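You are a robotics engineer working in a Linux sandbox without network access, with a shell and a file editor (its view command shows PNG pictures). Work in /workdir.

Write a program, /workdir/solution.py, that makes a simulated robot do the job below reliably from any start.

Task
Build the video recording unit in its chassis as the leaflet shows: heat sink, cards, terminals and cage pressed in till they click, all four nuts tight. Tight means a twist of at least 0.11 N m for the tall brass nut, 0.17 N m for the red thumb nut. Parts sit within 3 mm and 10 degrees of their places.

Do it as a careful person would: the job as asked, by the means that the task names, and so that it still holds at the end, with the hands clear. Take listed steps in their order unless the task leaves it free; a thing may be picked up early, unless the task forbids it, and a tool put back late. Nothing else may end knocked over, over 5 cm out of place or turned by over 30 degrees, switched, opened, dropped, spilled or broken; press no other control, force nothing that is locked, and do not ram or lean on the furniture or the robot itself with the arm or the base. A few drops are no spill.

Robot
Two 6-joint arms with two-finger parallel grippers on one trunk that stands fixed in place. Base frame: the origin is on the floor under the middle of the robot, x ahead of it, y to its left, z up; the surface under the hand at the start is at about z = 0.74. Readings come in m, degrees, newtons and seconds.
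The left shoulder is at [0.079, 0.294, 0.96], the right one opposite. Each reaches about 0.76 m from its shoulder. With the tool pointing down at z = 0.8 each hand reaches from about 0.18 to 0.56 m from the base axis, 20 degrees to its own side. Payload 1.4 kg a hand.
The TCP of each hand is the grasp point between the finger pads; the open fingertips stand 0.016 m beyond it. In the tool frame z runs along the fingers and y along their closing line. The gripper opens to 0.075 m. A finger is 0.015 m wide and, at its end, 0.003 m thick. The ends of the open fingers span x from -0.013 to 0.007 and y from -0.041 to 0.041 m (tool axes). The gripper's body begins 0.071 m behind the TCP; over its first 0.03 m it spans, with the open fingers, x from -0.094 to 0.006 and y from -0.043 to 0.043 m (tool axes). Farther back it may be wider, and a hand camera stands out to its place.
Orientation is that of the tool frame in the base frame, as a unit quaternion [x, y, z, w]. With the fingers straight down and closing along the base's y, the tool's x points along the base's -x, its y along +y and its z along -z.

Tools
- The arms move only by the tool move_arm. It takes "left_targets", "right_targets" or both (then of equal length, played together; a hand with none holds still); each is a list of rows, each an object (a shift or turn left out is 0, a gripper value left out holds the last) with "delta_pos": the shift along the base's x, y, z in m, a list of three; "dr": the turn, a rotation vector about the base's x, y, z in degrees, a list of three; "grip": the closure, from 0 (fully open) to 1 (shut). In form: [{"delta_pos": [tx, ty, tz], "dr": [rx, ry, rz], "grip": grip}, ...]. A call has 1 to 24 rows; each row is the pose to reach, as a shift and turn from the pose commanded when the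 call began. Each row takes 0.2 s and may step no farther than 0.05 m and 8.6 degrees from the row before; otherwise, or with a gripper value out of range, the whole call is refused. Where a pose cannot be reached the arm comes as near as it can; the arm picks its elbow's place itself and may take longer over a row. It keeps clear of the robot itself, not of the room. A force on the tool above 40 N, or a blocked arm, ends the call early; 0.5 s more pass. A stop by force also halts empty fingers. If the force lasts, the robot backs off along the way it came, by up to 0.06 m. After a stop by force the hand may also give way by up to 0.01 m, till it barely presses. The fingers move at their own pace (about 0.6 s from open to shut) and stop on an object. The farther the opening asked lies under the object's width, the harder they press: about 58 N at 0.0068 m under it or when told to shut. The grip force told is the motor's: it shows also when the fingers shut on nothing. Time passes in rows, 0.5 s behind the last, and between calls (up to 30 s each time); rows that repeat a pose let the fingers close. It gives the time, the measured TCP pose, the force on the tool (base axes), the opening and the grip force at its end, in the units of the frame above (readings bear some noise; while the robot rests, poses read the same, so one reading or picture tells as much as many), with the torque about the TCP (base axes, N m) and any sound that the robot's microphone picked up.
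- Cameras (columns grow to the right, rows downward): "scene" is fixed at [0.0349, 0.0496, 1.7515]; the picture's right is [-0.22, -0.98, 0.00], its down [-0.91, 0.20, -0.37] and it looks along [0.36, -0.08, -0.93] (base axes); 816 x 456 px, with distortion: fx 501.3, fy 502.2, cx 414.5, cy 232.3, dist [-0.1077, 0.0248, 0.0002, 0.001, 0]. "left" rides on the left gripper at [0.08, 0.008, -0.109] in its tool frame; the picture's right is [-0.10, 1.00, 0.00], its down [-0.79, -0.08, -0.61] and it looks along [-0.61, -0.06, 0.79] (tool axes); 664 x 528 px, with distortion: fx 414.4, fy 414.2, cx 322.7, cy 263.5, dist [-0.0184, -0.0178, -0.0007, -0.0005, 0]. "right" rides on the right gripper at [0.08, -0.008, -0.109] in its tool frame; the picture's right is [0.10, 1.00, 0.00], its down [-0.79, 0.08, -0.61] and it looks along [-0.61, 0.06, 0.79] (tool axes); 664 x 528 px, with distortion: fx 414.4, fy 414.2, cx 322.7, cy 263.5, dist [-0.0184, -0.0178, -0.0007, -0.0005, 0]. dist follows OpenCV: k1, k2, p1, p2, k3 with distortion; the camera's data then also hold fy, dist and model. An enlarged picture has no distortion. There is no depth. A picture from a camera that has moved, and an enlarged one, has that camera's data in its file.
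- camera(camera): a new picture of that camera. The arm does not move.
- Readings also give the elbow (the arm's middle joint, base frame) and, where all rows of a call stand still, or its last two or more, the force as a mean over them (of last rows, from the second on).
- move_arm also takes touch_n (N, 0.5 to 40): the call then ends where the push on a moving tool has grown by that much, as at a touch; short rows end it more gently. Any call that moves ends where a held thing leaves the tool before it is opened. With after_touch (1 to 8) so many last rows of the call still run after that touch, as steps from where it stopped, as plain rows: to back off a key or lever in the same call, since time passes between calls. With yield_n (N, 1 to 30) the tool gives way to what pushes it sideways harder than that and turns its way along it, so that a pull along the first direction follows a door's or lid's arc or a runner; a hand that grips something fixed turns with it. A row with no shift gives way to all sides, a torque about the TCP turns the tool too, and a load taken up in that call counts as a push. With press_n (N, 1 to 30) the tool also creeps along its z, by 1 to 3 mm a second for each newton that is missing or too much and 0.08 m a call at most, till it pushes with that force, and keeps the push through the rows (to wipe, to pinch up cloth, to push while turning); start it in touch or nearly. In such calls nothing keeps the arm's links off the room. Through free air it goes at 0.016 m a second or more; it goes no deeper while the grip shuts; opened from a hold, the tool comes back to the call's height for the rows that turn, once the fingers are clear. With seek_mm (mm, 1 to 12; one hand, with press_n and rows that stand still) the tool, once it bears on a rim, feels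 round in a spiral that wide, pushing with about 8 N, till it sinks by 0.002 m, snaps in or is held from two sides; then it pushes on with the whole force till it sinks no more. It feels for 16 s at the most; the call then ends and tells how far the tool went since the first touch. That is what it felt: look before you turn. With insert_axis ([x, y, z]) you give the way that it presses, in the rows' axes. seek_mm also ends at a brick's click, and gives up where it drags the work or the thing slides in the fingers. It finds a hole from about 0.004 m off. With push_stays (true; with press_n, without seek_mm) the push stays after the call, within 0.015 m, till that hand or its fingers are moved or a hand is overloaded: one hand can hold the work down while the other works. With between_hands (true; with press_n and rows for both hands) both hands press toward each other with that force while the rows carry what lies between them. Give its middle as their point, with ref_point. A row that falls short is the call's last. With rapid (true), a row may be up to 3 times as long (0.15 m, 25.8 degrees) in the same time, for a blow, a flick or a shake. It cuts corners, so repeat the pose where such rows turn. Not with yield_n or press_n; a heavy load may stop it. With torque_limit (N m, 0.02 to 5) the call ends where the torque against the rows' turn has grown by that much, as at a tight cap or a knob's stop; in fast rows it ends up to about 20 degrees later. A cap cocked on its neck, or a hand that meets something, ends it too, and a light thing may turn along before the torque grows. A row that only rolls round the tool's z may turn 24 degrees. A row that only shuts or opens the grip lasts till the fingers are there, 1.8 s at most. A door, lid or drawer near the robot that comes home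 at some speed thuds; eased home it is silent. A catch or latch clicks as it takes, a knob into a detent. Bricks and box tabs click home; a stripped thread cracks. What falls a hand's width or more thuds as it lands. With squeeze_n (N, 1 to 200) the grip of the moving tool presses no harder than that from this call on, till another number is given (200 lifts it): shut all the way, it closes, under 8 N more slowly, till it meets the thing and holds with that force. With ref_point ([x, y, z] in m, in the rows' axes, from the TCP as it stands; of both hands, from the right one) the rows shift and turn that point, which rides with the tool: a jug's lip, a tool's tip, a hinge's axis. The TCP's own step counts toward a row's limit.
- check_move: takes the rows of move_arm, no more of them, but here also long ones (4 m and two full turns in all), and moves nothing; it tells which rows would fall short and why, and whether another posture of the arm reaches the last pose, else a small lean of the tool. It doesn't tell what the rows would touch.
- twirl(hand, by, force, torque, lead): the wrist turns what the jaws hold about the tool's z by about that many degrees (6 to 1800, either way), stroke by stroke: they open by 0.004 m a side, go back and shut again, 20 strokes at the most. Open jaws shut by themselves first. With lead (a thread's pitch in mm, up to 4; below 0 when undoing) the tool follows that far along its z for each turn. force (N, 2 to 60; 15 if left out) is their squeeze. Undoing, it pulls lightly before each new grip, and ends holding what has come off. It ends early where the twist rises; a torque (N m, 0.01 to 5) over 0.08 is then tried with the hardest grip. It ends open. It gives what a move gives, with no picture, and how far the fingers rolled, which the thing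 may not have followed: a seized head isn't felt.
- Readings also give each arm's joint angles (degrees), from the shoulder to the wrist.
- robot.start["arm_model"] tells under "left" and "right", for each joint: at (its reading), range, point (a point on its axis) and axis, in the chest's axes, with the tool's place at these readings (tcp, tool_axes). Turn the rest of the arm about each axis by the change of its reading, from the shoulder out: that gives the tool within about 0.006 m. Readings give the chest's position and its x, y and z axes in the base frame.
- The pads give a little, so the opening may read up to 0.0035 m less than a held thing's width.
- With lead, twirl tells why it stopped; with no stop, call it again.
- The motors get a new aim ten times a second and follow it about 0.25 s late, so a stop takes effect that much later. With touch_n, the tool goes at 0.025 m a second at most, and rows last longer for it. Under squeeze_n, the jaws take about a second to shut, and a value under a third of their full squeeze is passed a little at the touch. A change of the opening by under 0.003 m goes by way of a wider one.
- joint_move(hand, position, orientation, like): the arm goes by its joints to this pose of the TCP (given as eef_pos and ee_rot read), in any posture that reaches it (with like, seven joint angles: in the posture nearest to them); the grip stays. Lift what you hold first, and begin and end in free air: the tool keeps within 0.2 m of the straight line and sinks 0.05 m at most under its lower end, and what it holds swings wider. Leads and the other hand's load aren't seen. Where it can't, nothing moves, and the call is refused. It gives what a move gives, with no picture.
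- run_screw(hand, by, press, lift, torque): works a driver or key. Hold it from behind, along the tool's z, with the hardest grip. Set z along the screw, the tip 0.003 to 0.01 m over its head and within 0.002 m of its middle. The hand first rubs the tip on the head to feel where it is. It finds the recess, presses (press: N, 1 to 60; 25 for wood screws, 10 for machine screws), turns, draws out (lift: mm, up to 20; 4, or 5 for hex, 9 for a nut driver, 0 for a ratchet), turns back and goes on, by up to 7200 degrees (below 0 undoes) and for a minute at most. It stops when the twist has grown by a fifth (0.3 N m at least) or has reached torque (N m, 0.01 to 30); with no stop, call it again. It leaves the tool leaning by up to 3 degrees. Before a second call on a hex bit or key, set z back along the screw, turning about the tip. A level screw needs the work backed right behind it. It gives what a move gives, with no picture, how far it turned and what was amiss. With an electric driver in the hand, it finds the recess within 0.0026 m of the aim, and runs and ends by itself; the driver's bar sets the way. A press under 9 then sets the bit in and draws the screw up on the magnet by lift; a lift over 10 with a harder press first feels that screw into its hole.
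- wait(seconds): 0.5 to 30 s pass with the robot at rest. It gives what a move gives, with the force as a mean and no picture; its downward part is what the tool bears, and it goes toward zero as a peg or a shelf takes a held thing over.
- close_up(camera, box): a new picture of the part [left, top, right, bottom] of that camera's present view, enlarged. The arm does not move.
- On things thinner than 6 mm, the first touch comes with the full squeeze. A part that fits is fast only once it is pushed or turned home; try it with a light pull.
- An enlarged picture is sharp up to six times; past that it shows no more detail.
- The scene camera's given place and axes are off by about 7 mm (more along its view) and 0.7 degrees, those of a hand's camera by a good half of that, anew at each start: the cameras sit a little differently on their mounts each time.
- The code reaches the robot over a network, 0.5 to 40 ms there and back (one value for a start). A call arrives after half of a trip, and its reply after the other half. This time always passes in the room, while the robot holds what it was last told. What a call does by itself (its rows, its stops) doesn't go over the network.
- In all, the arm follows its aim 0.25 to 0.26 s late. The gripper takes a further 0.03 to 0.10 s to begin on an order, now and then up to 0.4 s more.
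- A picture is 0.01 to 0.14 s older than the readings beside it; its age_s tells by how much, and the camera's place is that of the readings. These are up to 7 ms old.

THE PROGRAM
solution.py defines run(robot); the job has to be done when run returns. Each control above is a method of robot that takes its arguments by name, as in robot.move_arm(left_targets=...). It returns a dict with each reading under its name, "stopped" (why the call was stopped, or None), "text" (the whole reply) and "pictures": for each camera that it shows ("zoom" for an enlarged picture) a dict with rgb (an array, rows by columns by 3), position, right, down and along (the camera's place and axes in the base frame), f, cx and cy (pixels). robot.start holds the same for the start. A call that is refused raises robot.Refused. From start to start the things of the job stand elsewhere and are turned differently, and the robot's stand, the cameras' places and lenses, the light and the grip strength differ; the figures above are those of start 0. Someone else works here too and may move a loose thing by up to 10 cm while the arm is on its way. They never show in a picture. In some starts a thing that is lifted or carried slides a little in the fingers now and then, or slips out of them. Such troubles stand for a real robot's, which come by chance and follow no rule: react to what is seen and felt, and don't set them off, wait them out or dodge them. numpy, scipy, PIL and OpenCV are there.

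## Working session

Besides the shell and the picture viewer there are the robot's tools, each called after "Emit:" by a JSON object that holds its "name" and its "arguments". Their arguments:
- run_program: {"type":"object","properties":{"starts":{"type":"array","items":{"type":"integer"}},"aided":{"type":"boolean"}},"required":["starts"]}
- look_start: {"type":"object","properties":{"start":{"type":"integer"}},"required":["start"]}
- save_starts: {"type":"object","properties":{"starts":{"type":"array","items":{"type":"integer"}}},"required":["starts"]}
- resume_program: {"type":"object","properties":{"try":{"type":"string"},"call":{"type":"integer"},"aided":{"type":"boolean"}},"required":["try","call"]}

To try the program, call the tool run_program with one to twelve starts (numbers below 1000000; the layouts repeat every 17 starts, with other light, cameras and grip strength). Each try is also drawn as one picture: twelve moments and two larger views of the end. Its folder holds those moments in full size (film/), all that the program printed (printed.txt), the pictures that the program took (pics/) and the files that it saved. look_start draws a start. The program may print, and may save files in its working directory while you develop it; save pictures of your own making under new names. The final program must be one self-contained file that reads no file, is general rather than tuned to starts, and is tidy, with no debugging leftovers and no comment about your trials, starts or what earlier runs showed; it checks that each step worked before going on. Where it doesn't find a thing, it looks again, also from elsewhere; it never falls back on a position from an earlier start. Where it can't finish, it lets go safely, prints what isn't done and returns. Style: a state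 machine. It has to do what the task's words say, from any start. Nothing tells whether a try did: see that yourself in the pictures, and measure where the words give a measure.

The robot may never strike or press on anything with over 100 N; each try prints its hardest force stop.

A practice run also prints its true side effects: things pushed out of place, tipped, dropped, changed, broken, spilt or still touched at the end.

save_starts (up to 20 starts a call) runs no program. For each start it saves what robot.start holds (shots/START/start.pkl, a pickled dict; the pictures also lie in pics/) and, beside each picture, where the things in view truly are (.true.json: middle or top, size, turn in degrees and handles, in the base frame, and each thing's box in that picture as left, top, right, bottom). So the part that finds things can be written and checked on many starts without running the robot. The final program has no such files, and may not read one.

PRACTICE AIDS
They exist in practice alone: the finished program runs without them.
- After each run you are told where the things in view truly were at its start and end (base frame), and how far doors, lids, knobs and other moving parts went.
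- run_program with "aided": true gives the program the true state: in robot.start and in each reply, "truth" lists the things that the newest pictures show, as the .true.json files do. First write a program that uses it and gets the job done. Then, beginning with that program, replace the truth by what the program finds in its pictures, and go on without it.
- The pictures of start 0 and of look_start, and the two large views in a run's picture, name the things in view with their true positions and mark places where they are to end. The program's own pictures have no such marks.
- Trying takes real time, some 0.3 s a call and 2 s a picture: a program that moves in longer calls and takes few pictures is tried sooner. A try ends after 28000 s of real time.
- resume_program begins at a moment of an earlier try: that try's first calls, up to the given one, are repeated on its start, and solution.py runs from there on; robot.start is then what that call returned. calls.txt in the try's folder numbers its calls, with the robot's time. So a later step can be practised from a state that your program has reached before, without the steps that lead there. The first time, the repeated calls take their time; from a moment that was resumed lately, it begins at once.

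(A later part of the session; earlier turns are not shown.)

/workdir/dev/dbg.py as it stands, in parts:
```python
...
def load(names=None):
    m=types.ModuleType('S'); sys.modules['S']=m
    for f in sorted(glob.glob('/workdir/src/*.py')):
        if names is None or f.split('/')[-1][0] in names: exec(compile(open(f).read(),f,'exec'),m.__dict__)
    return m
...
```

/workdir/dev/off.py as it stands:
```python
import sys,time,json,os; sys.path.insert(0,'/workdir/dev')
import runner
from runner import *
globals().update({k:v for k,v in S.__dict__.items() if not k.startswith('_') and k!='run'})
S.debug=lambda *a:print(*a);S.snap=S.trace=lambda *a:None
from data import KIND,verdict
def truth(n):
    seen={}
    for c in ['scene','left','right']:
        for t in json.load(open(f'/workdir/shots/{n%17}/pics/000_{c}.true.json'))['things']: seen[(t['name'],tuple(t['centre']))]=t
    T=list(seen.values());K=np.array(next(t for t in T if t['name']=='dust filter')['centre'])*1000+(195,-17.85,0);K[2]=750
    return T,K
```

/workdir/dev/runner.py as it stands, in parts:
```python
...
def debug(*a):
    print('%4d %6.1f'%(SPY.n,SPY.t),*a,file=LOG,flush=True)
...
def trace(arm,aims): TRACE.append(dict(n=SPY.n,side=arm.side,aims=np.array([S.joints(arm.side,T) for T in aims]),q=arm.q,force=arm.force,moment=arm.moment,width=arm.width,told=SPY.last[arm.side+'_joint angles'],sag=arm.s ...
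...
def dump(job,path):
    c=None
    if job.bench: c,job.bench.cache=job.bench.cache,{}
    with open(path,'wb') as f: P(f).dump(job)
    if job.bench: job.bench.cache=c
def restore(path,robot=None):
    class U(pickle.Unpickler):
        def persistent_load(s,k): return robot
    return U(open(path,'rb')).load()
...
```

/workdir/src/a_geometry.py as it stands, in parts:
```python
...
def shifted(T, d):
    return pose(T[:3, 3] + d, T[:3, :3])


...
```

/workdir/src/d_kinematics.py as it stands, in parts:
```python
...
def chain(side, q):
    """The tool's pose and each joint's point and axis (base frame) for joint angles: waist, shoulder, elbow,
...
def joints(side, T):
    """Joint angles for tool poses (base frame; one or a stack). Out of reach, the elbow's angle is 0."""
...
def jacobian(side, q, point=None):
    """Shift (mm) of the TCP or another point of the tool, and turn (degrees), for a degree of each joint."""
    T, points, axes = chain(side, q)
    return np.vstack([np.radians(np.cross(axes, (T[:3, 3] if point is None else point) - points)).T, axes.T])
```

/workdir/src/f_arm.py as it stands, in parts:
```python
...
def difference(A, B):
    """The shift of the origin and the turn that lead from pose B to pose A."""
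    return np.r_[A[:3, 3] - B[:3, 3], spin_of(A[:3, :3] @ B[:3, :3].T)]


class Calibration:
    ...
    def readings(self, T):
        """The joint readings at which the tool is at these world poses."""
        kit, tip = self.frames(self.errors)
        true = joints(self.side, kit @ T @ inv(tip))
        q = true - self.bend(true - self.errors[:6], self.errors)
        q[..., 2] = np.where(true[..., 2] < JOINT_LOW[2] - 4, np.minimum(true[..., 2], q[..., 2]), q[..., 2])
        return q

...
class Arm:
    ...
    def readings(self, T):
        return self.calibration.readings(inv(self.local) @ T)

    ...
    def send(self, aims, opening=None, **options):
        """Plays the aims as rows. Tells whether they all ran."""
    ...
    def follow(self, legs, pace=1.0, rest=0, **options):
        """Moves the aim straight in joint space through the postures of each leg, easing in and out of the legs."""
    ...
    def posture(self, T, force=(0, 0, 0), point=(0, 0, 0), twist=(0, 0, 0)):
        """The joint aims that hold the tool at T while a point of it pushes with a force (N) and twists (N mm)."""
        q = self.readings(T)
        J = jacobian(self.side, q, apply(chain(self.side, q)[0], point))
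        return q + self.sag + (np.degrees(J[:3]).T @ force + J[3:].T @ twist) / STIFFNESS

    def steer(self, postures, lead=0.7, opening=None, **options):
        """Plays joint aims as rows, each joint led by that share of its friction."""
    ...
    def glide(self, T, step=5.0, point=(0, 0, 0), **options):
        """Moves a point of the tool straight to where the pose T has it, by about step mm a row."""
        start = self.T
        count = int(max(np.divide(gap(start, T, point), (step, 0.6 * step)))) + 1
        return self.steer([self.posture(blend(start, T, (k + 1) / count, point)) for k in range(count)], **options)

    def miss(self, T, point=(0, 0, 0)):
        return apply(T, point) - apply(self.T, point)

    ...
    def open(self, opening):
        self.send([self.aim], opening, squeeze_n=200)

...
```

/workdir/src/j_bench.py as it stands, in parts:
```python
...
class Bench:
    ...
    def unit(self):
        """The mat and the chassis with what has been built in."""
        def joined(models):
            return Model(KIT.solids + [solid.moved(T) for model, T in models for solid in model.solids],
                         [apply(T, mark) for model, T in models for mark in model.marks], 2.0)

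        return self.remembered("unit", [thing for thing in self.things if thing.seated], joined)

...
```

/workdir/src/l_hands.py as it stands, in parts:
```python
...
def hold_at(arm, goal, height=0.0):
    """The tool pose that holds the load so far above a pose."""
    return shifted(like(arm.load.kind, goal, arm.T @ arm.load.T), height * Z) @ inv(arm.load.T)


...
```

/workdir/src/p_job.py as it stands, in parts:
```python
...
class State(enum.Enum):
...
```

View /workdir/tmp/a.png

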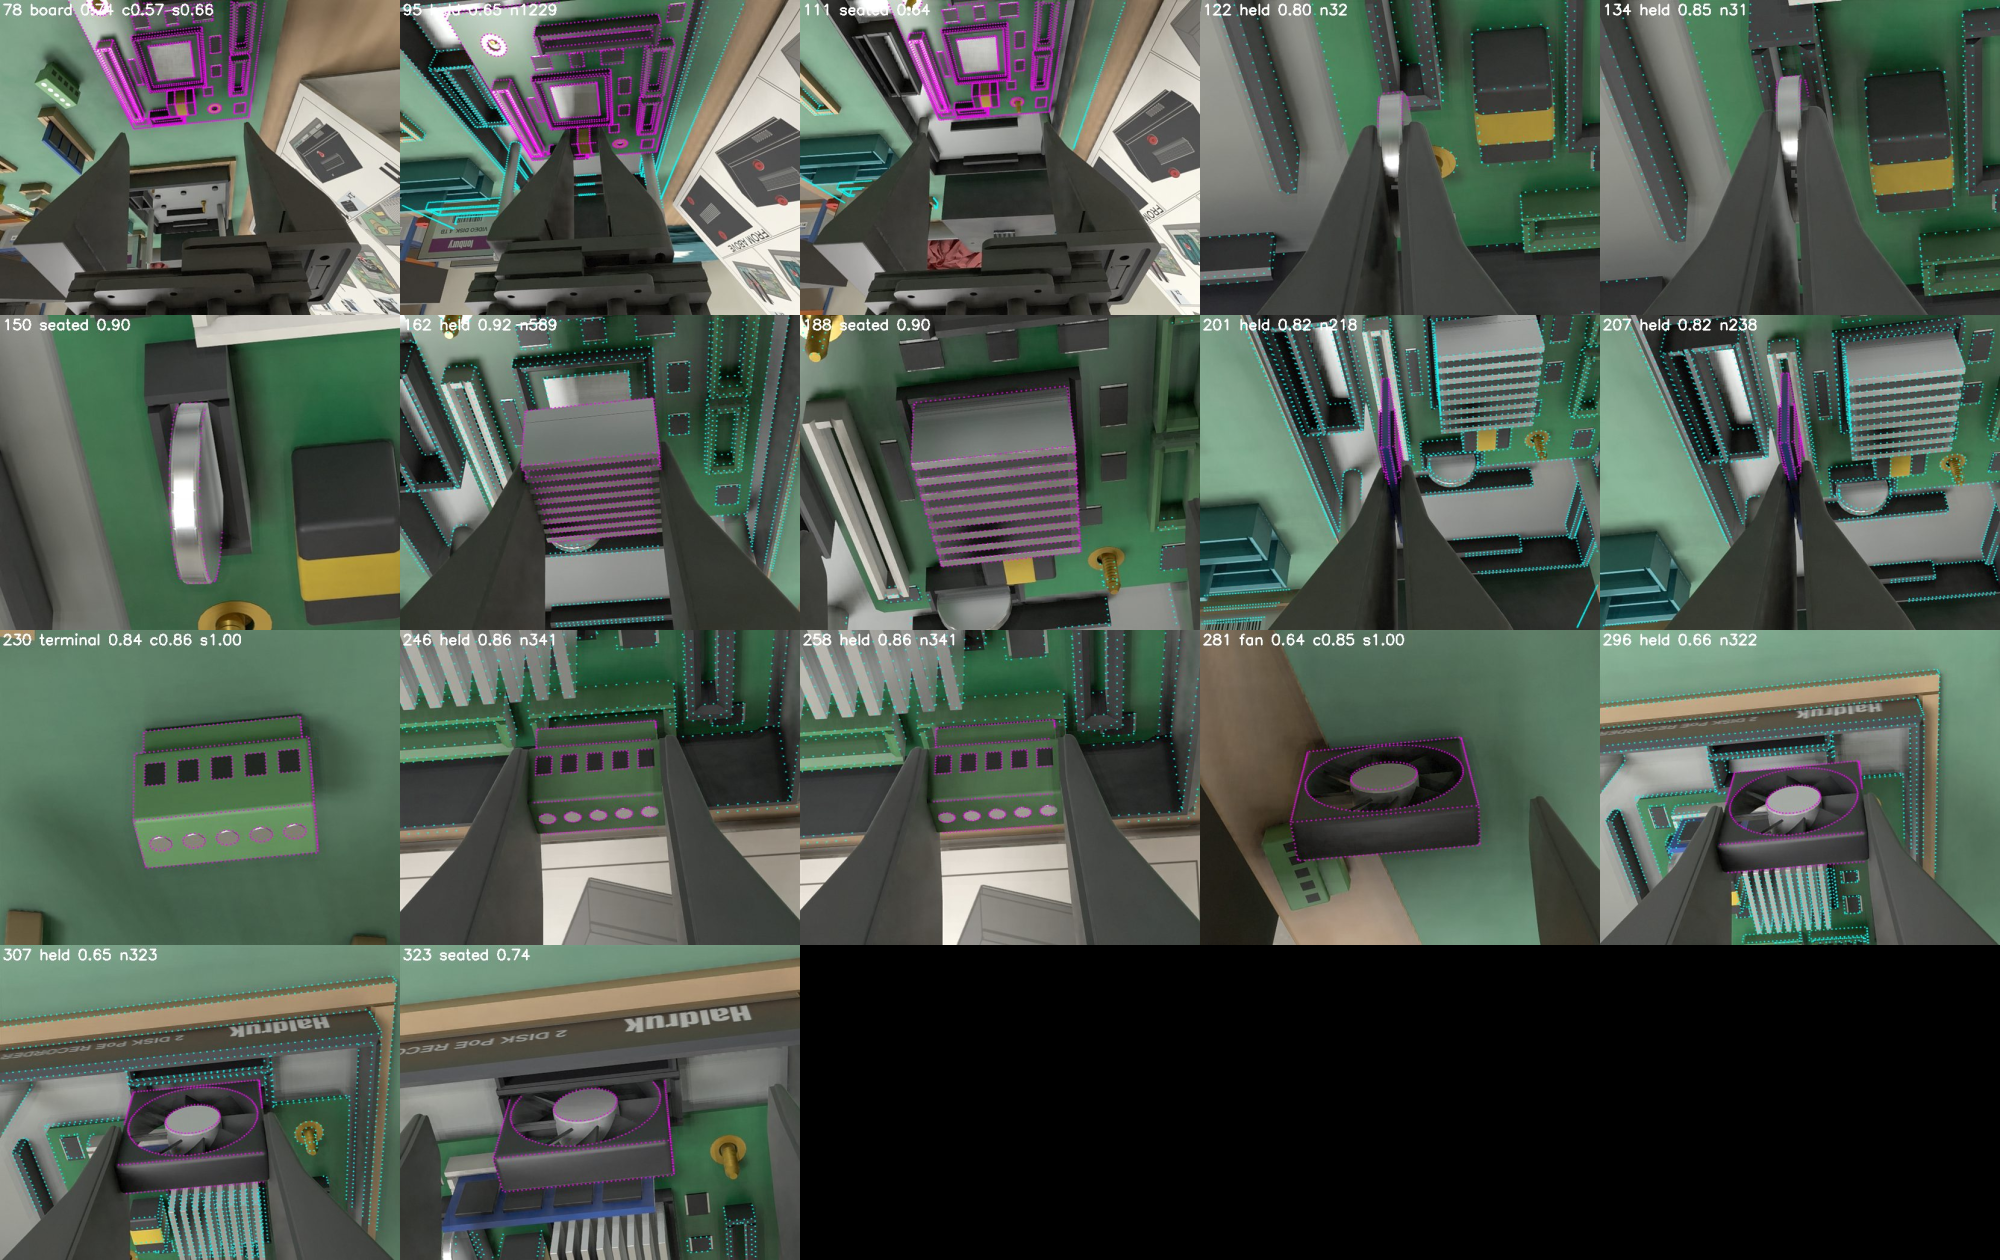

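```bash
cd /workdir; cat > dev/res.py <<'E'
import sys,json,glob,os
# res.py RUN CALL STATE [until] [hook]
r,n,st=sys.argv[1:4]
c=dict(keep=0,resume=f'/workdir/runs/{r}/states/{int(n):04d}_{st}.pkl');assert os.path.exists(c['resume'])
if len(sys.argv)>4 and sys.argv[4]: c['until']=sys.argv[4]
if len(sys.argv)>5: c['hook']='/workdir/'+sys.argv[5]
json.dump(c,open('/workdir/dev/cfg.json','w'))
E
cat > tmp/h2.py <<'E'
arm=job.arm
old=S.push
def push(arm,T,f):
    r=old(arm,T,f)
    if f in(18,): debug(SPY.last['text'],list(SPY.last.keys()))
    return r
S.push=push
E
python dev/res.py 013_start6 201 lower "job.state.value=='next_step'" tmp/h2.py
```

```text
(no output)
```

Emit:
{"name": "resume_program", "arguments": {"try": "013_start6", "call": 201}}

```text
start 6: the program ran to its end; ended at 272 s after 26 calls; force stops 0; side effects: none; picture: runs/014_start6/film.png
truly, at the start (base frame, m): main board middle [0.542, 0.217, 0.765], turned -90.0 degrees; coin cell middle [0.339, 0.065, 0.76], turned -90.0 degrees; cooling fan middle [0.268, 0.188, 0.77], turned -16.0 degrees; dust filter middle [0.315, 0.005, 0.778], turned -90.0 degrees; video disk middle [0.35, -0.17, 0.785], turned -90.0 degrees; video disk middle [0.35, -0.235, 0.785], turned -90.0 degrees; recorder lid middle [0.518, -0.238, 0.791], turned -90.0 degrees; tall brass nut middle [0.299, 0.073, 0.761], turned -145.0 degrees; tall brass nut middle [0.376, 0.042, 0.761], turned -106.0 degrees; heat sink middle [0.352, 0.289, 0.756], turned 83.0 degrees; memory card middle [0.435, 0.155, 0.764], turned -90.0 degrees; power card middle [0.245, -0.049, 0.748], turned 5.0 degrees; alarm terminal middle [0.463, 0.214, 0.759], turned 105.0 degrees; alarm terminal middle [0.235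, 0.165, 0.745], turned -95.0 degrees; disk cage middle [0.35, -0.085, 0.77], turned -90.0 degrees; red thumb nut middle [0.322, -0.363, 0.754], turned 146.0 degrees
truly, at the end (base frame, m): main board middle [0.52, 0.023, 0.767], turned -90.0 degrees; coin cell middle [0.504, -0.018, 0.771], turned -90.0 degrees; cooling fan middle [0.268, 0.188, 0.77], turned -16.0 degrees; dust filter middle [0.315, 0.005, 0.778], turned -90.0 degrees; video disk middle [0.35, -0.17, 0.785], turned -90.0 degrees; video disk middle [0.35, -0.235, 0.785], turned -90.0 degrees; recorder lid middle [0.518, -0.238, 0.791], turned -90.0 degrees; tall brass nut middle [0.299, 0.073, 0.761], turned -145.0 degrees; tall brass nut middle [0.376, 0.042, 0.761], turned -106.0 degrees; heat sink middle [0.516, 0.027, 0.772], turned -90.0 degrees; memory card middle [0.481, 0.015, 0.775], turned -90.0 degrees; power card middle [0.245, -0.049, 0.748], turned 5.0 degrees; alarm terminal middle [0.235, 0.165, 0.745], turned -95.0 degrees; disk cage middle [0.35, -0.085, 0.77], turned -90.0 degrees; red thumb nut middle [0.322, -0.363, 0.754], turned 146.0 degrees; red thumb nut middle [0.259, -0.208, 0.757], turned 179.0 degrees
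calls 227 t 271.6 pics 4
```

```bash
cd /workdir; cat runs/014_start6/debug.txt | cut -c1-400; cat runs/014_start6/printed.txt | head; ls runs/014_start6; tail -30 runs/014_start6/calls.txt | head -20
```

```text
 202  250.4    settle [ 0.5 -0.1 -0.8] 0.2 sag [ 0.   0.  -0.  -0.1  0.  -0. ]
 203  251.1    settle [-0.5  0.5 -1.7] 0.4 sag [ 0.   0.   0.3 -0.3 -0.1 -0. ]
 204  251.8    settle [-1.3 -0.3 -1.3] 0.1 sag [-0.   0.   0.6 -0.5 -0.1 -0. ]
 205  252.5    settle [0.9 0.8 0.6] 0.2 sag [-0.   0.   0.6 -0.5 -0.1 -0. ]
 207  252.5   register 0.73 n697 shift 1.1 miss [ 0.5  1.7  0.3  0.  -0.1 -0. ] 
 207  252.5   held 0.83 n246 moved [-0.1 -0.1 -0.1 -1.  -0.2 -0.2]
 207  252.5   lined up [ 0.3 -0.1  1.5]
 209  257.9    push 0: off [-0.4  0.2  6.1] turn [ 0.2 -0.3  0. ] F [-6.6  3.   1.5] w 3.8
 210  258.6    push 2: off [0.1 0.8 5.4] turn [ 0.2 -0.5  0.1] F [0.6 0.4 4. ] w 3.8
 211  259.5    push 4: off [-0.6 -0.4  5. ] turn [ 0.  -0.3 -0.1] F [ 5.5 -2.7  6.1] w 3.8
 212  260.2    push 6: off [-0.8  0.4  3.9] turn [ 0.2 -0.3  0. ] F [-0.3 -0.4  8.2] w 3.8
 213  260.9    push 9: off [-1.1  0.7  2.6] turn [ 0.3 -0.3 -0.1] F [ 1.7 -1.3  8.6] w 3.8
 214  261.6    push 12: off [-1.1  1.3  1. ] turn [ 0.4 -0.  -0.1] F [-0.9  0.4 12. ] w 3.8
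 215  262.3    push 15: off [-2.   0.7 -0.5] turn [ 0.5 -0.2 -0.1] F [-0.7  0.6 14.2] w 3.8
 216  263.1   !! move_arm heard: snap
 216  263.1    push 18: off [-1.9  2.4 -4.1] turn [ 0.7  0.1 -0.1] F [ 0.8 -0.3 17.7] w 3.8
 216  263.1 t: 263.1
left_eef_pos: [0.4795, 0.0144, 0.7932]
left_ee_rot: [0.711, 0.685, -0.11, 0.115]
left_force: [0.8, -0.3, 17.7]
left_moment: [-0.15, -0.04, 0.0]
left_width: 0.0038
left_gripper_force: 32.3
left_joint angles: [33.4, 57.5, 0.0, 60.9, 51.1, 74.8, -57.4]
left_elbow: [0.2626, 0.1672, 1.101]
right_eef_pos: [0.2494, -0.4907, 0.98]
right_ee_rot: [0.382, 0.915, -0.05, 0.121]
right_force: [0.1, 0.2, 0.8]
right_moment: [-0.01, 0.01, -0.02]
right_width: 0.075
right_gripper_force: 0.1
right_joint angles: [-45.3, -5.2, 0.0, 108.8, 61.3, 89.9, 0.0]
right_elbow: [0.0564, -0.2965, 1.2248]
left joints allow a turn about the tool's z of: [60.0, -180.0]
chest position: [-0.0001, -0.0001, 0.9599]
chest axes: [[1.0, 0.0, 0.0003], [0.0, 1.0, 0.0], [-0.0003, 0.0, 1.0]]
heard: snap ['stopped', 'text', 't', 'left_eef_pos', 'left_ee_rot', 'left_force', 'left_moment', 'left_width', 'left_gripper_force', 'left_joint angles', 'left_elbow', 'right_eef_pos', 'right_ee_rot', 'right_force', 'right_moment', 'right_width', 'right_gripper_force', 'right_joint angles', 'right_elbow', "left joints allow a turn about the tool's z of", 'chest position', 'chest axes', 'heard', 'p
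 217  263.9    push 21: off [-2.5  4.1 -5.5] turn [0.7 0.2 0. ] F [-3.   1.2 19. ] w 3.8
 218  264.6    push 24: off [-4.   5.2 -7.2] turn [ 0.9  0.5 -0.1] F [ 2.1 -0.9 21.6] w 3.8
 219  265.3    push 27: off [-5.1  4.5 -8.1] turn [ 1.1  0.8 -0.1] F [-1.2  0.5 23.3] w 3.8
 220  266.0    push 30: off [ -6.9   5.8 -12.7] turn [ 1.5  1.4 -0.1] F [-0.9 -0.1 25.8] w 3.8
 221  267.2    push 2: off [-0.4  0.3 -0.5] turn [ 0.2 -0.2 -0.1] F [ 6.  -2.   1.2] w 3.8
 227  271.6   register 0.74 n818 shift 1.1 miss [ 0.6  1.1  0.2 -0.   0.  -0. ] 
 227  271.6   seated 0.82 n450 off [-0.5  0.2 -0.3 -0.3  0.5 -0.4]
 227  271.6 end next_step pics 4 cpu 6
calls 227 t 271.6 pics 4
calls.txt
debug.txt
end.pkl
film
film.png
pics
printed.txt
snaps
solution.py
states
trace.pkl
198 246.9 s move_arm
199 249.2 s move_arm
200 249.2 s camera
201 249.2 s close_up
202 250.4 s move_arm
203 251.1 s move_arm
204 251.8 s move_arm
205 252.5 s move_arm
206 252.6 s camera
207 252.6 s close_up
208 257.2 s move_arm
209 257.9 s move_arm
210 258.6 s move_arm
211 259.5 s move_arm
212 260.2 s move_arm
213 260.9 s move_arm
214 261.6 s move_arm
215 262.3 s move_arm
216 263.1 s move_arm
217 263.9 s move_arm
```

```bash
cd /workdir; cat > tmp/t31.py <<'E'
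import sys; sys.path.insert(0,'/workdir/dev')
from off import *
for r,n,fs in [('013_start5',165,(15,18)),('013_start6',262,(27,30)),('013_start6',172,(30,)),('013_start6',211,(30,))]:
    job=restore(f'runs/{r}/states/{n:04d}_press.pkl');arm=job.arm;tool=hold_at(arm,job.move.end)
    for f in fs:
        q=arm.posture(tool,-f*Z,arm.load.T[:3,3]);print(r,n,f,(q-arm.q).round(1),np.round(gap(chain(arm.side,q)[0],arm.read),1),difference(chain(arm.side,q)[0],arm.read).round())
T=pickle.load(open('runs/014_start6/trace.pkl','rb'))
for t in T:
    J=jacobian(t['side'],t['q']);tau=(np.degrees(J[:3]).T@t['force']+J[3:].T@t['moment']*1000)/STIFFNESS
    print(t['n'],'aim-q',(t['aims'][-1]-t['q']).round(2),'implied',(-tau).round(2),'err',(t['aims'][-1]-t['q']+tau).round(2))
E
python tmp/t31.py
```

```text
013_start5 165 15 [-0.1  5.9  4.   7.2 -2.2  0.6] [109.9  17.5] [-63.  36. -83.   9.  15.  -1.]
013_start5 165 18 [-0.1  7.1  4.8  8.9 -2.7  0.7] [131.7  21.1] [-77.  45. -97.  10.  18.  -2.]
013_start6 262 27 [-0.1 10.3  5.7  7.8 -0.8  0.4] [152.1  23.9] [ -94.   48. -109.   11.   21.   -1.]
013_start6 262 30 [-0.1 11.5  6.3  8.7 -0.9  0.4] [168.2  26.6] [-106.   54. -119.   12.   24.   -1.]
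013_start6 172 30 [ 0.  11.   6.4  5.   1.5 -0.4] [151.6  22.6] [ -86.   56. -111.   13.   19.    0.]
013_start6 211 30 [ 0.1 11.2  6.   4.6  2.3 -0.2] [145.  22.] [ -77.   59. -107.   14.   17.    0.]
202 aim-q [-0.17  0.5   0.02 -0.27  0.37 -0.39] implied [-0.13  0.06 -0.12 -1.36 -0.3   0.24] err [-0.05  0.44  0.14  1.1   0.67 -0.63]
203 aim-q [ 0.1   0.19  0.31 -0.53 -0.16 -0.16] implied [-0.35  0.6   0.85  4.69 -0.76 -1.02] err [ 0.45 -0.41 -0.54 -5.22  0.6   0.86]
204 aim-q [-0.   -0.38  1.12 -0.96 -0.19 -0.05] implied [ 0.09  0.6   1.49 10.13  0.25 -1.31] err [ -0.09  -0.98  -0.37 -11.09  -0.44   1.26]
205 aim-q [-0.06 -0.37  0.88 -0.75  0.13 -0.03] implied [ 0.    0.2   0.3   1.67 -0.06 -0.26] err [-0.06 -0.57  0.59 -2.42  0.2   0.23]
208 aim-q [ 0.14  1.22 -0.05 -0.56 -0.68  0.28] implied [ 0.13  0.37 -0.46 -5.61  0.32  1.01] err [ 0.01  0.85  0.41  5.05 -0.99 -0.73]
209 aim-q [ 0.13  0.82  0.43 -0.98 -0.51  0.12] implied [ 0.45 -0.26 -1.24 -9.64  0.99  1.59] err [-0.33  1.08  1.67  8.66 -1.49 -1.46]
210 aim-q [ 0.07  1.62  0.48 -0.3  -0.41  0.06] implied [-0.27  1.39  0.79  0.63 -0.38  0.16] err [ 0.34  0.23 -0.31 -0.93 -0.04 -0.09]
211 aim-q [ 0.15  2.23  0.96 -0.03 -0.02 -0.01] implied [-0.29  2.8   2.47  9.15 -0.56 -1.62] err [ 0.44 -0.57 -1.51 -9.17  0.54  1.61]
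212 aim-q [0.14 2.91 1.16 0.43 0.01 0.11] implied [0.18 2.85 1.56 0.95 1.01 0.08] err [-0.04  0.06 -0.4  -0.52 -1.    0.03]
213 aim-q [ 0.14  3.85  1.69  0.94  0.26 -0.09] implied [ 0.02  3.23  2.09  3.9   0.56 -0.25] err [ 0.12  0.62 -0.4  -2.96 -0.31  0.15]
214 aim-q [ 0.06  4.53  2.64  1.15  0.58 -0.13] implied [0.05 4.1  2.09 0.24 0.85 0.29] err [ 0.01  0.43  0.55  0.91 -0.27 -0.42]
215 aim-q [0.27 5.7  2.68 2.16 0.58 0.06] implied [-0.04  4.81  2.46  0.15  0.55  0.22] err [ 0.31  0.89  0.22  2.01  0.02 -0.17]
216 aim-q [ 0.08  6.22  3.48  2.54  0.91 -0.19] implied [-0.07  6.36  3.62  3.92  1.17 -0.33] err [ 0.16 -0.14 -0.15 -1.39 -0.25  0.14]
217 aim-q [-0.04  7.56  3.18  3.6   1.18 -0.17] implied [ 0.27  6.35  3.01 -1.23  2.24  0.42] err [-0.32  1.21  0.17  4.83 -1.07 -0.59]
218 aim-q [-0.05  8.38  3.88  3.69  1.45 -0.33] implied [-0.18  7.84  4.62  6.03  1.29 -0.43] err [ 0.13  0.54 -0.75 -2.33  0.17  0.09]
219 aim-q [ 0.08  9.06  4.99  3.67  1.73 -0.26] implied [0.08 8.04 4.18 1.42 2.15 0.31] err [-0.    1.03  0.82  2.26 -0.42 -0.58]
220 aim-q [ 0.08  9.47  5.78  3.91  1.95 -0.2 ] implied [ 0.25  8.98  4.75  2.38  2.56 -0.25] err [-0.17  0.49  1.03  1.53 -0.6   0.05]
221 aim-q [ 0.09  0.88  0.53  0.1  -0.22 -0.1 ] implied [-0.61  1.09  1.52  8.33 -1.71 -1.63] err [ 0.7  -0.21 -0.99 -8.23  1.49  1.53]
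222 aim-q [-0.06  0.27  0.21 -0.2  -0.08 -0.1 ] implied [-0.53  1.03  1.79 10.92 -1.58 -1.63] err [  0.47  -0.76  -1.58 -11.12   1.5    1.53]
223 aim-q [-0.02  0.21 -0.3   0.16 -0.14 -0.02] implied [-0.37  0.37  0.33  1.21 -1.03 -0.42] err [ 0.35 -0.16 -0.63 -1.05  0.89  0.4 ]
224 aim-q [-0.05 -0.39 -0.18 -0.22  0.02  0.06] implied [-0.19 -0.13 -0.25 -1.68 -0.65  0.22] err [ 0.14 -0.26  0.08  1.46  0.66 -0.17]
225 aim-q [-0.02 -0.13  0.01 -0.3  -0.02 -0.03] implied [-0.14 -0.14 -0.13 -0.51 -0.34  0.14] err [ 0.12  0.    0.14  0.21  0.32 -0.17]
```

```bash
cd /workdir; cat > tmp/h3.py <<'E'
arm=job.arm
tool=hold_at(arm,job.move.end);foot=arm.load.T[:3,3]
def show(tag): debug(tag,'err',(joints(arm.side,arm.aim)-arm.q).round(1),'off',(-arm.miss(tool,foot)).round(1),'F',arm.force,arm.moment)
def regain():
    arm.sag=np.zeros(6);arm.glide(shifted(arm.T,0.1*Z));show('regain')
for f in np.arange(6,26,1.0):
    ok=arm.steer([arm.posture(tool,-f*Z,foot)],0);show('ff %.0f'%f)
    if not ok: break
regain()
# force along the tool
d=unit(0.5*tool[:3,2]-0.5*Z)
for f in np.arange(6,36,3.0):
    ok=arm.steer([arm.posture(tool,f*d/abs(d[2]),foot)],0);show('slant %.0f'%f)
    if not ok: break
else: arm.steer([arm.posture(tool)],0)
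regain()
for f in (10,20,28):
    arm.send([arm.aim]*10,press_n=f,insert_axis=[0,0,-1]);show('press_n %d'%f)
debug(SPY.last['text'][-300:])
arm.send([shifted(arm.aim,30*Z)]);show('back')
arm.aim=arm.read
job.state=State.DONE
E
python dev/res.py 013_start5 165 press "" tmp/h3.py
```

```text
(no output)
```

Emit:
{"name": "resume_program", "arguments": {"try": "013_start5", "call": 165}}

```text
start 5: the program ran to its end; ended at 243 s after 28 calls; force stops 0; side effects: nvr sink is still touched; picture: runs/015_start5/film.png
truly, at the start (base frame, m): main board middle [0.566, 0.188, 0.765], turned -13.0 degrees; coin cell middle [0.389, 0.015, 0.76], turned -90.0 degrees; cooling fan middle [0.354, 0.247, 0.76], turned 24.0 degrees; dust filter middle [0.365, -0.045, 0.778], turned -90.0 degrees; video disk middle [0.4, -0.22, 0.785], turned -90.0 degrees; video disk middle [0.4, -0.285, 0.785], turned -90.0 degrees; recorder lid middle [0.568, -0.288, 0.791], turned -90.0 degrees; tall brass nut middle [0.479, 0.241, 0.751], turned 0.0 degrees; tall brass nut middle [0.312, 0.082, 0.761], turned -37.0 degrees; heat sink middle [0.298, 0.036, 0.757], turned 128.0 degrees; memory card middle [0.485, 0.105, 0.764], turned -90.0 degrees; power card middle [0.441, 0.223, 0.755], turned 76.0 degrees; alarm terminal middle [0.434, 0.295, 0.749], turned -174.0 degrees; alarm terminal middle [0.41, -0.055, 0.76], turned -75.0 degrees; disk cage middle [0.4, -0.135, 0.77], turned -90.0 degrees; red thumb nut middle [0.42, -0.323, 0.757], turned -15.0 degrees
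truly, at the end (base frame, m): main board middle [0.571, -0.029, 0.767], turned -90.0 degrees; coin cell middle [0.555, -0.069, 0.771], turned -90.0 degrees; cooling fan middle [0.354, 0.247, 0.76], turned 24.0 degrees; dust filter middle [0.365, -0.045, 0.778], turned -90.0 degrees; video disk middle [0.4, -0.22, 0.785], turned -90.0 degrees; video disk middle [0.4, -0.285, 0.785], turned -90.0 degrees; recorder lid middle [0.568, -0.288, 0.791], turned -90.0 degrees; tall brass nut middle [0.479, 0.241, 0.751], turned 0.0 degrees; tall brass nut middle [0.312, 0.082, 0.761], turned -37.0 degrees; heat sink middle [0.567, -0.025, 0.772], turned -90.0 degrees; memory card middle [0.485, 0.105, 0.764], turned -90.0 degrees; power card middle [0.441, 0.223, 0.755], turned 55.0 degrees; alarm terminal middle [0.434, 0.295, 0.749], turned -174.0 degrees; alarm terminal middle [0.41, -0.055, 0.76], turned -75.0 degrees; disk cage middle [0.4, -0.135, 0.77], turned -90.0 degrees; red thumb nut middle [0.42, -0.323, 0.757], turned -15.0 degrees
calls 193 t 243.1 pics 0
```

```bash
cd /workdir; cat runs/015_start5/debug.txt | cut -c1-330
```

```text
 166  216.2 ff 6 err [-0.1  2.1  1.3  2.8 -0.6  0.1] off [-0.4  1.8 -2.9] F [-6.9  5.7  4.6] [-0.08 -0.25  0.01]
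 167  217.0 ff 7 err [ 0.   2.5  1.6  3.4 -0.9  0.3] off [-0.9  0.4 -2.6] F [ 2.9 -1.3  6.3] [-0.08 -0.04 -0.05]
 168  217.7 ff 8 err [ 0.1  3.2  1.3  4.3 -0.9  0.2] off [-1.5  0.1 -3.1] F [ 3.3 -3.1  8.4] [-0.01  0.1  -0.03]
 169  218.5 ff 9 err [-0.   2.9  2.8  3.7 -1.   0.3] off [-1.6  1.  -3.8] F [-3.7  3.   7.2] [-0.24 -0.22 -0.07]
 170  219.2 ff 10 err [ 0.1  3.3  3.2  4.3 -1.2  0.2] off [-1.7  0.1 -3.5] F [ 5.5 -4.2  8.7] [-0.07 -0.04 -0.06]
 171  220.0 ff 11 err [ 0.   3.7  3.3  4.8 -1.3  0.2] off [-2.   0.4 -4.2] F [ 1.8 -1.1 10. ] [-0.07 -0.07 -0.04]
 172  220.8 ff 12 err [-0.1  4.3  3.2  5.4 -1.4  0.3] off [-2.3  1.6 -4.3] F [ 3.5 -3.1  9.8] [-0.09 -0.12  0.03]
 173  221.5 ff 13 err [-0.1  4.9  2.9  6.3 -1.6  0.3] off [-2.8  2.5 -5.7] F [-4.9  3.4 10.5] [-0.05 -0.26 -0.04]
 174  222.2 ff 14 err [-0.1  5.5  2.9  7.1 -1.6  0.2] off [-2.8  1.9 -5.4] F [ 4.1 -2.6 12.3] [0.11 0.09 0.09]
 175  223.0 ff 15 err [-0.1  5.8  3.1  7.6 -1.9  0.3] off [-3.5  2.6 -6.5] F [-4.1  2.6 12.2] [-0.05 -0.2  -0.04]
 176  223.8 ff 16 err [-0.1  6.4  3.   8.4 -1.9  0.2] off [-3.8  2.3 -6.9] F [-4.3  2.9 14.6] [-0.01 -0.24  0.02]
 177  224.6 ff 17 err [ 0.   6.8  3.2  8.9 -2.1  0.2] off [-4.2  1.7 -6.8] F [ 1.5 -1.2 15.3] [ 0.   -0.22  0.03]
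 178  225.3 ff 18 err [ 0.1  7.5  2.8 10.  -2.3  0.3] off [-4.6  1.4 -6.9] F [ 3.2 -2.4 16.2] [0.18 0.06 0.01]
 179  226.6   !! move_arm stops so far: 1 / stopped in row 1 (left hand): the arm was blocked; the commanded pose is now the measured one
 179  226.6 ff 19 err [0. 0. 0. 0. 0. 0.] off [ 0.2  0.7 -0.8] F [-1.6  2.1  1.2] [-0.09  0.02 -0.01]
 180  227.4   !! move_arm stops so far: 1
 180  227.4 regain err [ 0.  -0.2  0.3 -0.3 -0.   0. ] off [-0.   0.8 -0.9] F [-1.8  0.6  1.5] [-0.06 -0.03 -0.01]
 181  228.2   !! move_arm stops so far: 1
 181  228.2 slant 6 err [0.2 1.9 1.5 0.9 0.3 0. ] off [ 0.2  2.  -3.2] F [-8.3  5.9  6. ] [-0.3  -0.2  -0.06]
 182  228.9   !! move_arm stops so far: 1
 182  228.9 slant 9 err [0.4 3.1 1.7 1.7 0.3 0. ] off [ 0.1  2.5 -3.6] F [-2.7  0.1 10.5] [-0.1  -0.03 -0.05]
 183  229.7   !! move_arm stops so far: 1
 183  229.7 slant 12 err [0.6 3.6 3.4 1.4 0.2 0. ] off [-0.2  2.7 -5.1] F [-8.   5.  12.2] [-0.22  0.07 -0.05]
 184  230.4   !! move_arm stops so far: 1
 184  230.4 slant 15 err [0.8 4.6 4.4 1.7 0.4 0.1] off [-0.1  2.7 -5.4] F [ 0.5 -2.7 15.2] [-0.05  0.03  0.  ]
 185  231.3   !! move_arm stops so far: 1
 185  231.3 slant 18 err [1.  5.3 5.7 1.6 0.4 0.3] off [-0.2  3.  -6.2] F [-0.4 -2.9 19. ] [ 0.02 -0.01 -0.06]
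 186  232.0   !! move_arm stops so far: 1
 186  232.0 slant 21 err [1.2 6.4 6.1 2.2 0.5 0.2] off [-0.7  3.6 -7.5] F [-3.8 -1.6 20.5] [ 0.02  0.02 -0.01]
 187  232.8   !! move_arm stops so far: 1
 187  232.8 slant 24 err [1.5 7.9 5.4 3.6 0.4 0.2] off [ -2.1   4.3 -10.2] F [-2.1 -2.1 23.6] [ 0.01  0.15 -0.05]
 188  234.0   !! move_arm stops so far: 2 / stopped in row 1 (left hand): the arm was blocked; the commanded pose is now the measured one
 188  234.0 slant 27 err [0. 0. 0. 0. 0. 0.] off [ 0.8  1.9 -1.6] F [-2.   2.5  1.4] [-0.09  0.07  0.  ]
 189  234.7   !! move_arm stops so far: 2
 189  234.7 regain err [ 0.  -0.  -0.1  0.1  0.  -0.1] off [ 0.6  1.6 -1.7] F [-2.9  2.3  0.6] [-0.05  0.    0.  ]
 190  237.3   !! move_arm stops so far: 2
 190  237.3 press_n 10 err [ 0.  -0.2 -0.1  0.2  0.  -0.1] off [ 0.8  1.5 -2.9] F [-2.1  1.5  9.2] [0.03 0.15 0.02]
 191  239.8   !! move_arm stops so far: 2
 191  239.8 press_n 20 err [ 0.2 -0.2 -0.6  1.  -0.6 -0.1] off [ 1.3  1.5 -5.1] F [-6.7  2.2 16.9] [-0.05  0.18  0.07]
 192  242.4   !! move_arm stops so far: 2
 192  242.4 press_n 28 err [ 0.7 -1.1  0.3  0.7 -1.9 -0.4] off [ 1.7  1.3 -7.8] F [-14.8   7.4  25.6] [-0.05  0.03  0.14]
 192  242.4 .0
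right_joint angles: [-44.9, -5.1, 0.0, 108.9, 61.1, 90.4, 0.1]
right_elbow: [0.0581, -0.3002, 1.2208]
left joints allow a turn about the tool's z of: [160.0, -80.0]
chest position: [-0.0007, 0.0, 0.9602]
chest axes: [[1.0, 0.0, 0.0008], [0.0, 1.0, -0.0002], [-0.0008, 0.0002, 1.0]]
stops so far: 2
 193  243.1   !! move_arm stops so far: 2
 193  243.1 back err [ 0.6 -1.9 -4.4  6.6 -1.9 -0.6] off [ 1.9  1.6 -5.6] F [-3.7 -0.3 15.7] [0.18 0.19 0.07]
 193  243.1 end done pics 0 cpu 1
```

```bash
cd /workdir; cat > tmp/h4.py <<'E'
arm=job.arm;rng=np.random.default_rng(1)
T0=shifted(arm.T,25*Z);arm.glide(T0);q0=arm.readings(T0)
def aimq(q,rows=1): arm.send([chain(arm.side,q)[0]]*rows)
for k in range(10): aimq(q0)
for k in range(60): aimq(q0+rng.normal(0,1,6)*(0.35,0.5,0.7,0.7,0.5,0.5))
for k in range(40): aimq(q0+rng.normal(0,1,6)*(0.35,0.5,0.7,0.7,0.5,0.5),4)
for k in range(30):
    a=joints(arm.side,arm.aim);b=q0+rng.normal(0,1,6)*(1,1,1.5,1.5,1.5,1.5)
    arm.send([chain(arm.side,q)[0] for q in np.linspace(a,b,7)[1:]])
job.state=State.DONE
E
python dev/res.py 013_start6 111 plan "" tmp/h4.py
```

```text
(no output)
```

Emit:
{"name": "resume_program", "arguments": {"try": "013_start6", "call": 111}}

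```text
start 6: the program ran to its end; ended at 316 s after 141 calls; force stops 0; side effects: none; picture: runs/016_start6/film.png
truly, at the start (base frame, m): main board middle [0.542, 0.217, 0.765], turned -90.0 degrees; coin cell middle [0.339, 0.065, 0.76], turned -90.0 degrees; cooling fan middle [0.268, 0.188, 0.77], turned -16.0 degrees; dust filter middle [0.315, 0.005, 0.778], turned -90.0 degrees; video disk middle [0.35, -0.17, 0.785], turned -90.0 degrees; video disk middle [0.35, -0.235, 0.785], turned -90.0 degrees; recorder lid middle [0.518, -0.238, 0.791], turned -90.0 degrees; tall brass nut middle [0.299, 0.073, 0.761], turned -145.0 degrees; tall brass nut middle [0.376, 0.042, 0.761], turned -106.0 degrees; heat sink middle [0.352, 0.289, 0.756], turned 83.0 degrees; memory card middle [0.435, 0.155, 0.764], turned -90.0 degrees; power card middle [0.245, -0.049, 0.748], turned 5.0 degrees; alarm terminal middle [0.463, 0.214, 0.759], turned 105.0 degrees; alarm terminal middle [0.235, 0.165, 0.745], turned -95.0 degrees; disk cage middle [0.35, -0.085, 0.77], turned -90.0 degrees; red thumb nut middle [0.322, -0.363, 0.754], turned 146.0 degrees
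truly, at the end (base frame, m): main board middle [0.52, 0.022, 0.767], turned -90.0 degrees; coin cell middle [0.339, 0.065, 0.76], turned -90.0 degrees; cooling fan middle [0.268, 0.188, 0.77], turned -16.0 degrees; dust filter middle [0.315, 0.005, 0.778], turned -90.0 degrees; video disk middle [0.35, -0.17, 0.785], turned -90.0 degrees; video disk middle [0.35, -0.235, 0.785], turned -90.0 degrees; recorder lid middle [0.518, -0.238, 0.791], turned -90.0 degrees; tall brass nut middle [0.299, 0.073, 0.761], turned -145.0 degrees; tall brass nut middle [0.376, 0.042, 0.761], turned -106.0 degrees; heat sink middle [0.352, 0.289, 0.756], turned 83.0 degrees; memory card middle [0.435, 0.155, 0.764], turned -90.0 degrees; power card middle [0.245, -0.049, 0.748], turned 5.0 degrees; alarm terminal middle [0.463, 0.214, 0.759], turned 105.0 degrees; alarm terminal middle [0.235, 0.165, 0.745], turned -95.0 degrees; disk cage middle [0.35, -0.085, 0.77], turned -90.0 degrees; red thumb nut middle [0.322, -0.363, 0.754], turned 146.0 degrees
calls 252 t 316.3 pics 0
```

```bash
cd /workdir; cat > tmp/t32.py <<'E'
import sys; sys.path.insert(0,'/workdir/dev')
from off import *
import matplotlib
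E
python -c "import matplotlib" ; cat > tmp/t32.py <<'E'
import sys; sys.path.insert(0,'/workdir/dev')
from off import *
T=pickle.load(open('runs/016_start6/trace.pkl','rb'))
A=np.array([t['aims'][-1] for t in T]);Q=np.array([t['q'] for t in T]);W=np.array([t['told'] for t in T])
for k in range(12): print((A[k]-Q[k]).round(2),W[k],T[k]['force'])
E
python tmp/t32.py
```

```text
[ 0.1   2.32 -4.22  2.45 -0.19  0.14] [ 31.6  70.7   0.   22.8  74.2  71.  -57.9] [-4.7  3.4 -0.3]
[ 0.    0.65 -0.85  0.59 -0.15  0.05] [ 31.5  72.1   0.   19.6  75.8  71.  -58. ] [-1.2  1.3  0.8]
[ 0.    0.61 -0.74  0.52 -0.15  0.05] [ 31.5  72.1   0.   19.6  75.8  71.  -58. ] [-0.8 -0.2 -0.3]
[ 0.    0.61 -0.74  0.52 -0.15  0.05] [ 31.5  72.1   0.   19.6  75.8  71.  -58. ] [-1.7  0.1  0.2]
[-0.    0.43 -0.39  0.34 -0.15  0.05] [ 31.5  72.1   0.   19.6  75.8  71.  -58. ] [-1.   1.2 -0.8]
[-0.    0.43 -0.39  0.34 -0.15  0.05] [ 31.5  72.1   0.   19.6  75.8  71.  -58. ] [-1.5  0.7  0. ]
[-0.    0.43 -0.39  0.34 -0.15  0.05] [ 31.5  72.1   0.   19.6  75.8  71.  -58. ] [-1.5  1.3 -0.5]
[ 0.    0.28 -0.06  0.17 -0.15  0.06] [ 31.5  72.1   0.   19.6  75.8  71.  -58. ] [-1.8  0.3  0.8]
[ 0.    0.28 -0.06  0.17 -0.15  0.06] [ 31.5  72.1   0.   19.6  75.8  71.  -58. ] [-1.8  0.5  0.8]
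[ 0.    0.28 -0.06  0.17 -0.15  0.06] [ 31.5  72.1   0.   19.6  75.8  71.  -58. ] [-0.6  0.4  0. ]
[ 0.    0.28 -0.06  0.17 -0.15  0.06] [ 31.5  72.1   0.   19.6  75.8  71.  -58. ] [-1.2  1.1 -0.2]
[-0.1   0.39 -0.91  0.66  0.01  0.19] [ 31.3  72.6   0.   20.3  74.6  71.3 -58. ] [ 3.5 -3.6 -1.8]Traceback (most recent call last):
  File "<string>", line 1, in <module>
    import matplotlib
ModuleNotFoundError: No module named 'matplotlib'
```

```bash
cd /workdir; cat > tmp/t32.py <<'E'
import sys; sys.path.insert(0,'/workdir/dev')
from off import *
T=pickle.load(open('runs/016_start6/trace.pkl','rb'))
A=np.array([t['aims'][-1] for t in T]);Q=np.array([t['q'] for t in T]);W=np.array([t['told'] for t in T])[:,[0,1,3,4,5,6]]
for j in range(6): print(j,np.polyfit(W[:,j],Q[:,j],1),Q[:,j].mean().round(2),W[:,j].mean().round(2))
sg=np.sign([np.polyfit(W[:,j],Q[:,j],1)[0] for j in range(6)]);V=W*sg;off=(Q-V).mean(0);V=V+off;print(sg,off,(Q-V).std(0))
for name,a,b in(('1 row',11,71),('4 rows',71,111),('ramp',111,141)):
    print(name)
    for j in range(6):
        d=A[a:b,j]-V[a-1:b-1,j];e=A[a:b,j]-V[a:b,j];o=np.argsort(d)
        print(j,' '.join('%.1f:%.2f'%(x,y) for x,y in zip(d[o][::3],e[o][::3])))
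E
python tmp/t32.py
```

```text
0 [-0.99 -0.23] -31.67 31.66
1 [0.9  7.04] 72.65 72.7
2 [  0.91 -11.97] 5.17 18.83
3 [ 0.93 19.34] 90.23 76.53
4 [  1.01 -90.37] -19.04 70.95
5 [-1.01 -0.41] 57.86 -57.87
[-1.  1.  1.  1.  1. -1.] [ -0.01  -0.05 -13.66  13.7  -89.99  -0.01] [0.03 0.65 1.32 0.71 0.06 0.05]
1 row
0 -0.8:-0.06 -0.6:-0.26 -0.5:-0.10 -0.4:-0.21 -0.3:-0.14 -0.2:-0.12 -0.2:-0.00 -0.1:-0.03 -0.1:0.01 -0.1:-0.05 0.1:-0.04 0.1:-0.01 0.2:0.07 0.2:0.09 0.2:-0.06 0.3:0.13 0.4:0.08 0.5:0.26 0.6:0.25 0.6:0.32
1 -5.6:-2.39 -3.1:-2.95 -1.9:-1.32 -1.6:0.23 -1.4:-3.41 -1.2:0.12 -0.8:-1.19 -0.6:-0.36 -0.3:-1.12 -0.2:-0.10 -0.1:-0.60 0.0:-0.76 0.3:0.16 0.5:0.56 0.5:1.61 0.7:0.61 0.8:1.14 0.9:-1.09 1.1:-1.05 2.0:0.39
2 -5.1:2.23 -4.3:1.24 -3.8:1.59 -2.3:2.01 -1.8:2.70 -1.4:2.29 -1.1:-2.01 -0.9:-0.51 -0.5:-2.22 -0.2:-0.93 0.1:-1.65 0.3:-0.05 1.1:2.48 1.8:-0.11 2.6:-0.13 2.8:-0.38 3.1:-0.61 3.3:-1.04 4.0:3.28 5.0:4.23
3 -3.9:-3.04 -2.9:1.54 -2.1:-1.00 -1.8:0.07 -1.7:-1.73 -1.2:-1.44 -0.9:-0.87 -0.6:0.46 -0.6:-0.07 -0.5:-0.09 -0.4:-0.98 -0.2:0.60 0.0:-1.80 0.4:0.96 0.6:-1.97 0.9:1.17 1.0:-0.08 1.6:2.36 1.8:1.92 2.3:0.46
4 -1.4:-0.21 -1.0:-0.44 -0.9:-0.35 -0.8:-0.08 -0.7:-0.36 -0.6:-0.30 -0.5:-0.32 -0.3:-0.08 -0.2:-0.23 -0.1:-0.15 -0.1:-0.08 0.1:-0.23 0.1:0.01 0.2:0.21 0.3:0.02 0.4:0.02 0.4:-0.07 0.5:0.11 0.8:0.15 0.9:0.02
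5 -1.4:-0.22 -1.1:-0.47 -0.8:-0.21 -0.7:-0.18 -0.5:-0.24 -0.5:-0.15 -0.4:-0.09 -0.3:-0.11 -0.1:-0.14 -0.1:-0.15 -0.0:-0.11 0.1:0.05 0.1:0.09 0.2:0.08 0.2:0.04 0.3:0.20 0.5:-0.09 0.6:0.10 0.7:-0.08 1.1:0.02
4 rows
0 -0.7:-0.13 -0.6:-0.15 -0.3:-0.01 -0.2:0.01 -0.1:0.09 -0.1:0.05 0.0:0.15 0.2:0.27 0.2:0.12 0.3:0.06 0.4:0.29 0.5:0.26 0.5:0.34 0.8:0.22
1 -2.7:0.64 -1.5:-2.84 -1.1:0.37 -0.3:1.44 -0.1:0.40 0.2:0.12 0.3:0.48 0.5:-1.09 0.7:0.98 0.7:0.15 1.1:0.47 1.4:2.51 1.9:1.99 2.5:0.13
2 -5.2:-2.85 -4.2:-2.57 -3.7:0.27 -2.5:0.54 -2.2:-1.38 -1.9:-0.47 -1.5:-2.88 -0.5:-0.64 -0.2:2.32 0.2:-1.27 0.7:-2.93 1.6:-3.58 3.8:-4.25 6.5:-1.46
3 -3.1:0.66 -2.6:-2.91 -1.3:-1.36 -0.7:-0.53 -0.4:1.32 0.1:2.31 0.4:-0.35 0.6:0.08 0.8:1.34 1.3:-0.17 1.6:1.66 1.7:0.75 1.9:1.72 2.7:-0.58
4 -1.7:-0.12 -1.0:-0.22 -0.8:-0.12 -0.6:-0.40 -0.4:-0.34 -0.4:-0.11 -0.3:-0.08 -0.1:-0.14 -0.0:-0.14 0.3:0.29 0.6:-0.03 0.7:-0.05 0.9:0.23 1.1:0.02
5 -1.3:-0.14 -1.1:-0.16 -0.8:-0.17 -0.5:-0.07 -0.3:-0.08 -0.1:-0.15 -0.0:0.07 0.2:0.17 0.2:0.11 0.3:0.19 0.5:0.37 0.6:0.07 0.6:0.10 1.2:0.21
ramp
0 -2.7:-0.07 -1.3:-0.14 -1.0:-0.23 -0.4:-0.07 0.2:0.39 0.3:0.15 0.6:0.11 0.8:0.15 1.1:0.30 1.8:0.31
1 -5.3:0.42 -4.3:-3.08 -2.8:-0.57 -2.2:-0.02 -1.5:0.67 -0.8:0.03 0.2:-0.70 0.7:-0.31 1.4:-3.24 2.1:0.71
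2 -5.9:-0.55 -3.3:0.49 -2.9:3.91 -1.0:0.28 -0.2:0.89 0.5:2.43 2.3:-0.27 3.6:5.24 5.1:5.27 5.6:-2.45
3 -4.4:-1.88 -3.5:-3.03 -2.8:-1.73 -1.9:-0.01 -1.5:0.24 -0.9:-2.34 -0.5:0.72 0.3:-3.33 1.5:-1.40 2.8:-0.28
4 -4.7:-0.46 -2.0:-0.33 -1.4:-0.40 -1.2:-0.33 -0.8:-0.18 -0.5:-0.09 0.4:0.13 0.9:0.06 2.7:0.33 3.1:0.31
5 -6.2:-0.41 -3.2:-0.43 -1.9:-0.02 -1.3:-0.52 -0.5:-0.01 0.3:-0.10 0.7:0.38 1.1:0.17 2.1:0.10 3.3:-0.04
```

```bash
cd /workdir; cat > tmp/h4.py <<'E'
arm=job.arm;rng=np.random.default_rng(1)
q0=np.array([-31.,45,50,65,-15,50]);arm.follow([[q0]])
def aimq(q,rows=1): arm.send([chain(arm.side,q)[0]]*rows)
for k in range(10): aimq(q0)
for k in range(80): aimq(q0+rng.normal(0,1,6)*(0.3,0.45,0.45,0.4,0.4,0.4))
for k in range(40): aimq(q0+rng.normal(0,1,6)*(0.3,0.45,0.45,0.4,0.4,0.4),3)
for k in range(50):
    a=joints(arm.side,arm.aim);b=q0+rng.normal(0,1,6)*(1,1,1.5,1.5,1.5,1.5)
    arm.send([chain(arm.side,q)[0] for q in np.linspace(a,b,5)[1:]])
for k in range(30):
    q=q0.copy();q[5]+=rng.normal()*0.5;aimq(q)
job.state=State.DONE
E
cat > tmp/t32.py <<'E'
import sys; sys.path.insert(0,'/workdir/dev')
from off import *
T=pickle.load(open('runs/017_start6/trace.pkl','rb'))
A=np.array([t['aims'][-1] for t in T]);Q=np.array([t['q'] for t in T]);W=np.array([t['told'] for t in T])[:,[0,1,3,4,5,6]]
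V=W*(-1,1,1,1,1,-1);off=(Q-V).mean(0);V=V+off;print(off,(Q-V).std(0))
for name,a,b in(('1 row',11,91),('3 rows',91,131),('ramp',131,181)):
    print(name)
    for j in range(6):
        d=A[a:b,j]-V[a-1:b-1,j];e=A[a:b,j]-V[a:b,j]
        best=min((np.std(e-np.clip(k*(d-c),-f,f)),f,k,c) for f in np.arange(0,.8,.025) for k in (.3,.5,.75,1) for c in np.arange(-.3,.31,.05))
        o=np.argsort(d);print(j,np.round(best,2),'mean %.2f'%np.mean(e),' '.join('%.1f:%.2f'%(x,y) for x,y in zip(d[o][::6],e[o][::6])))
for k in range(181,196): print((A[k]-V[k]).round(2))
E
```

```text
(no output)
```

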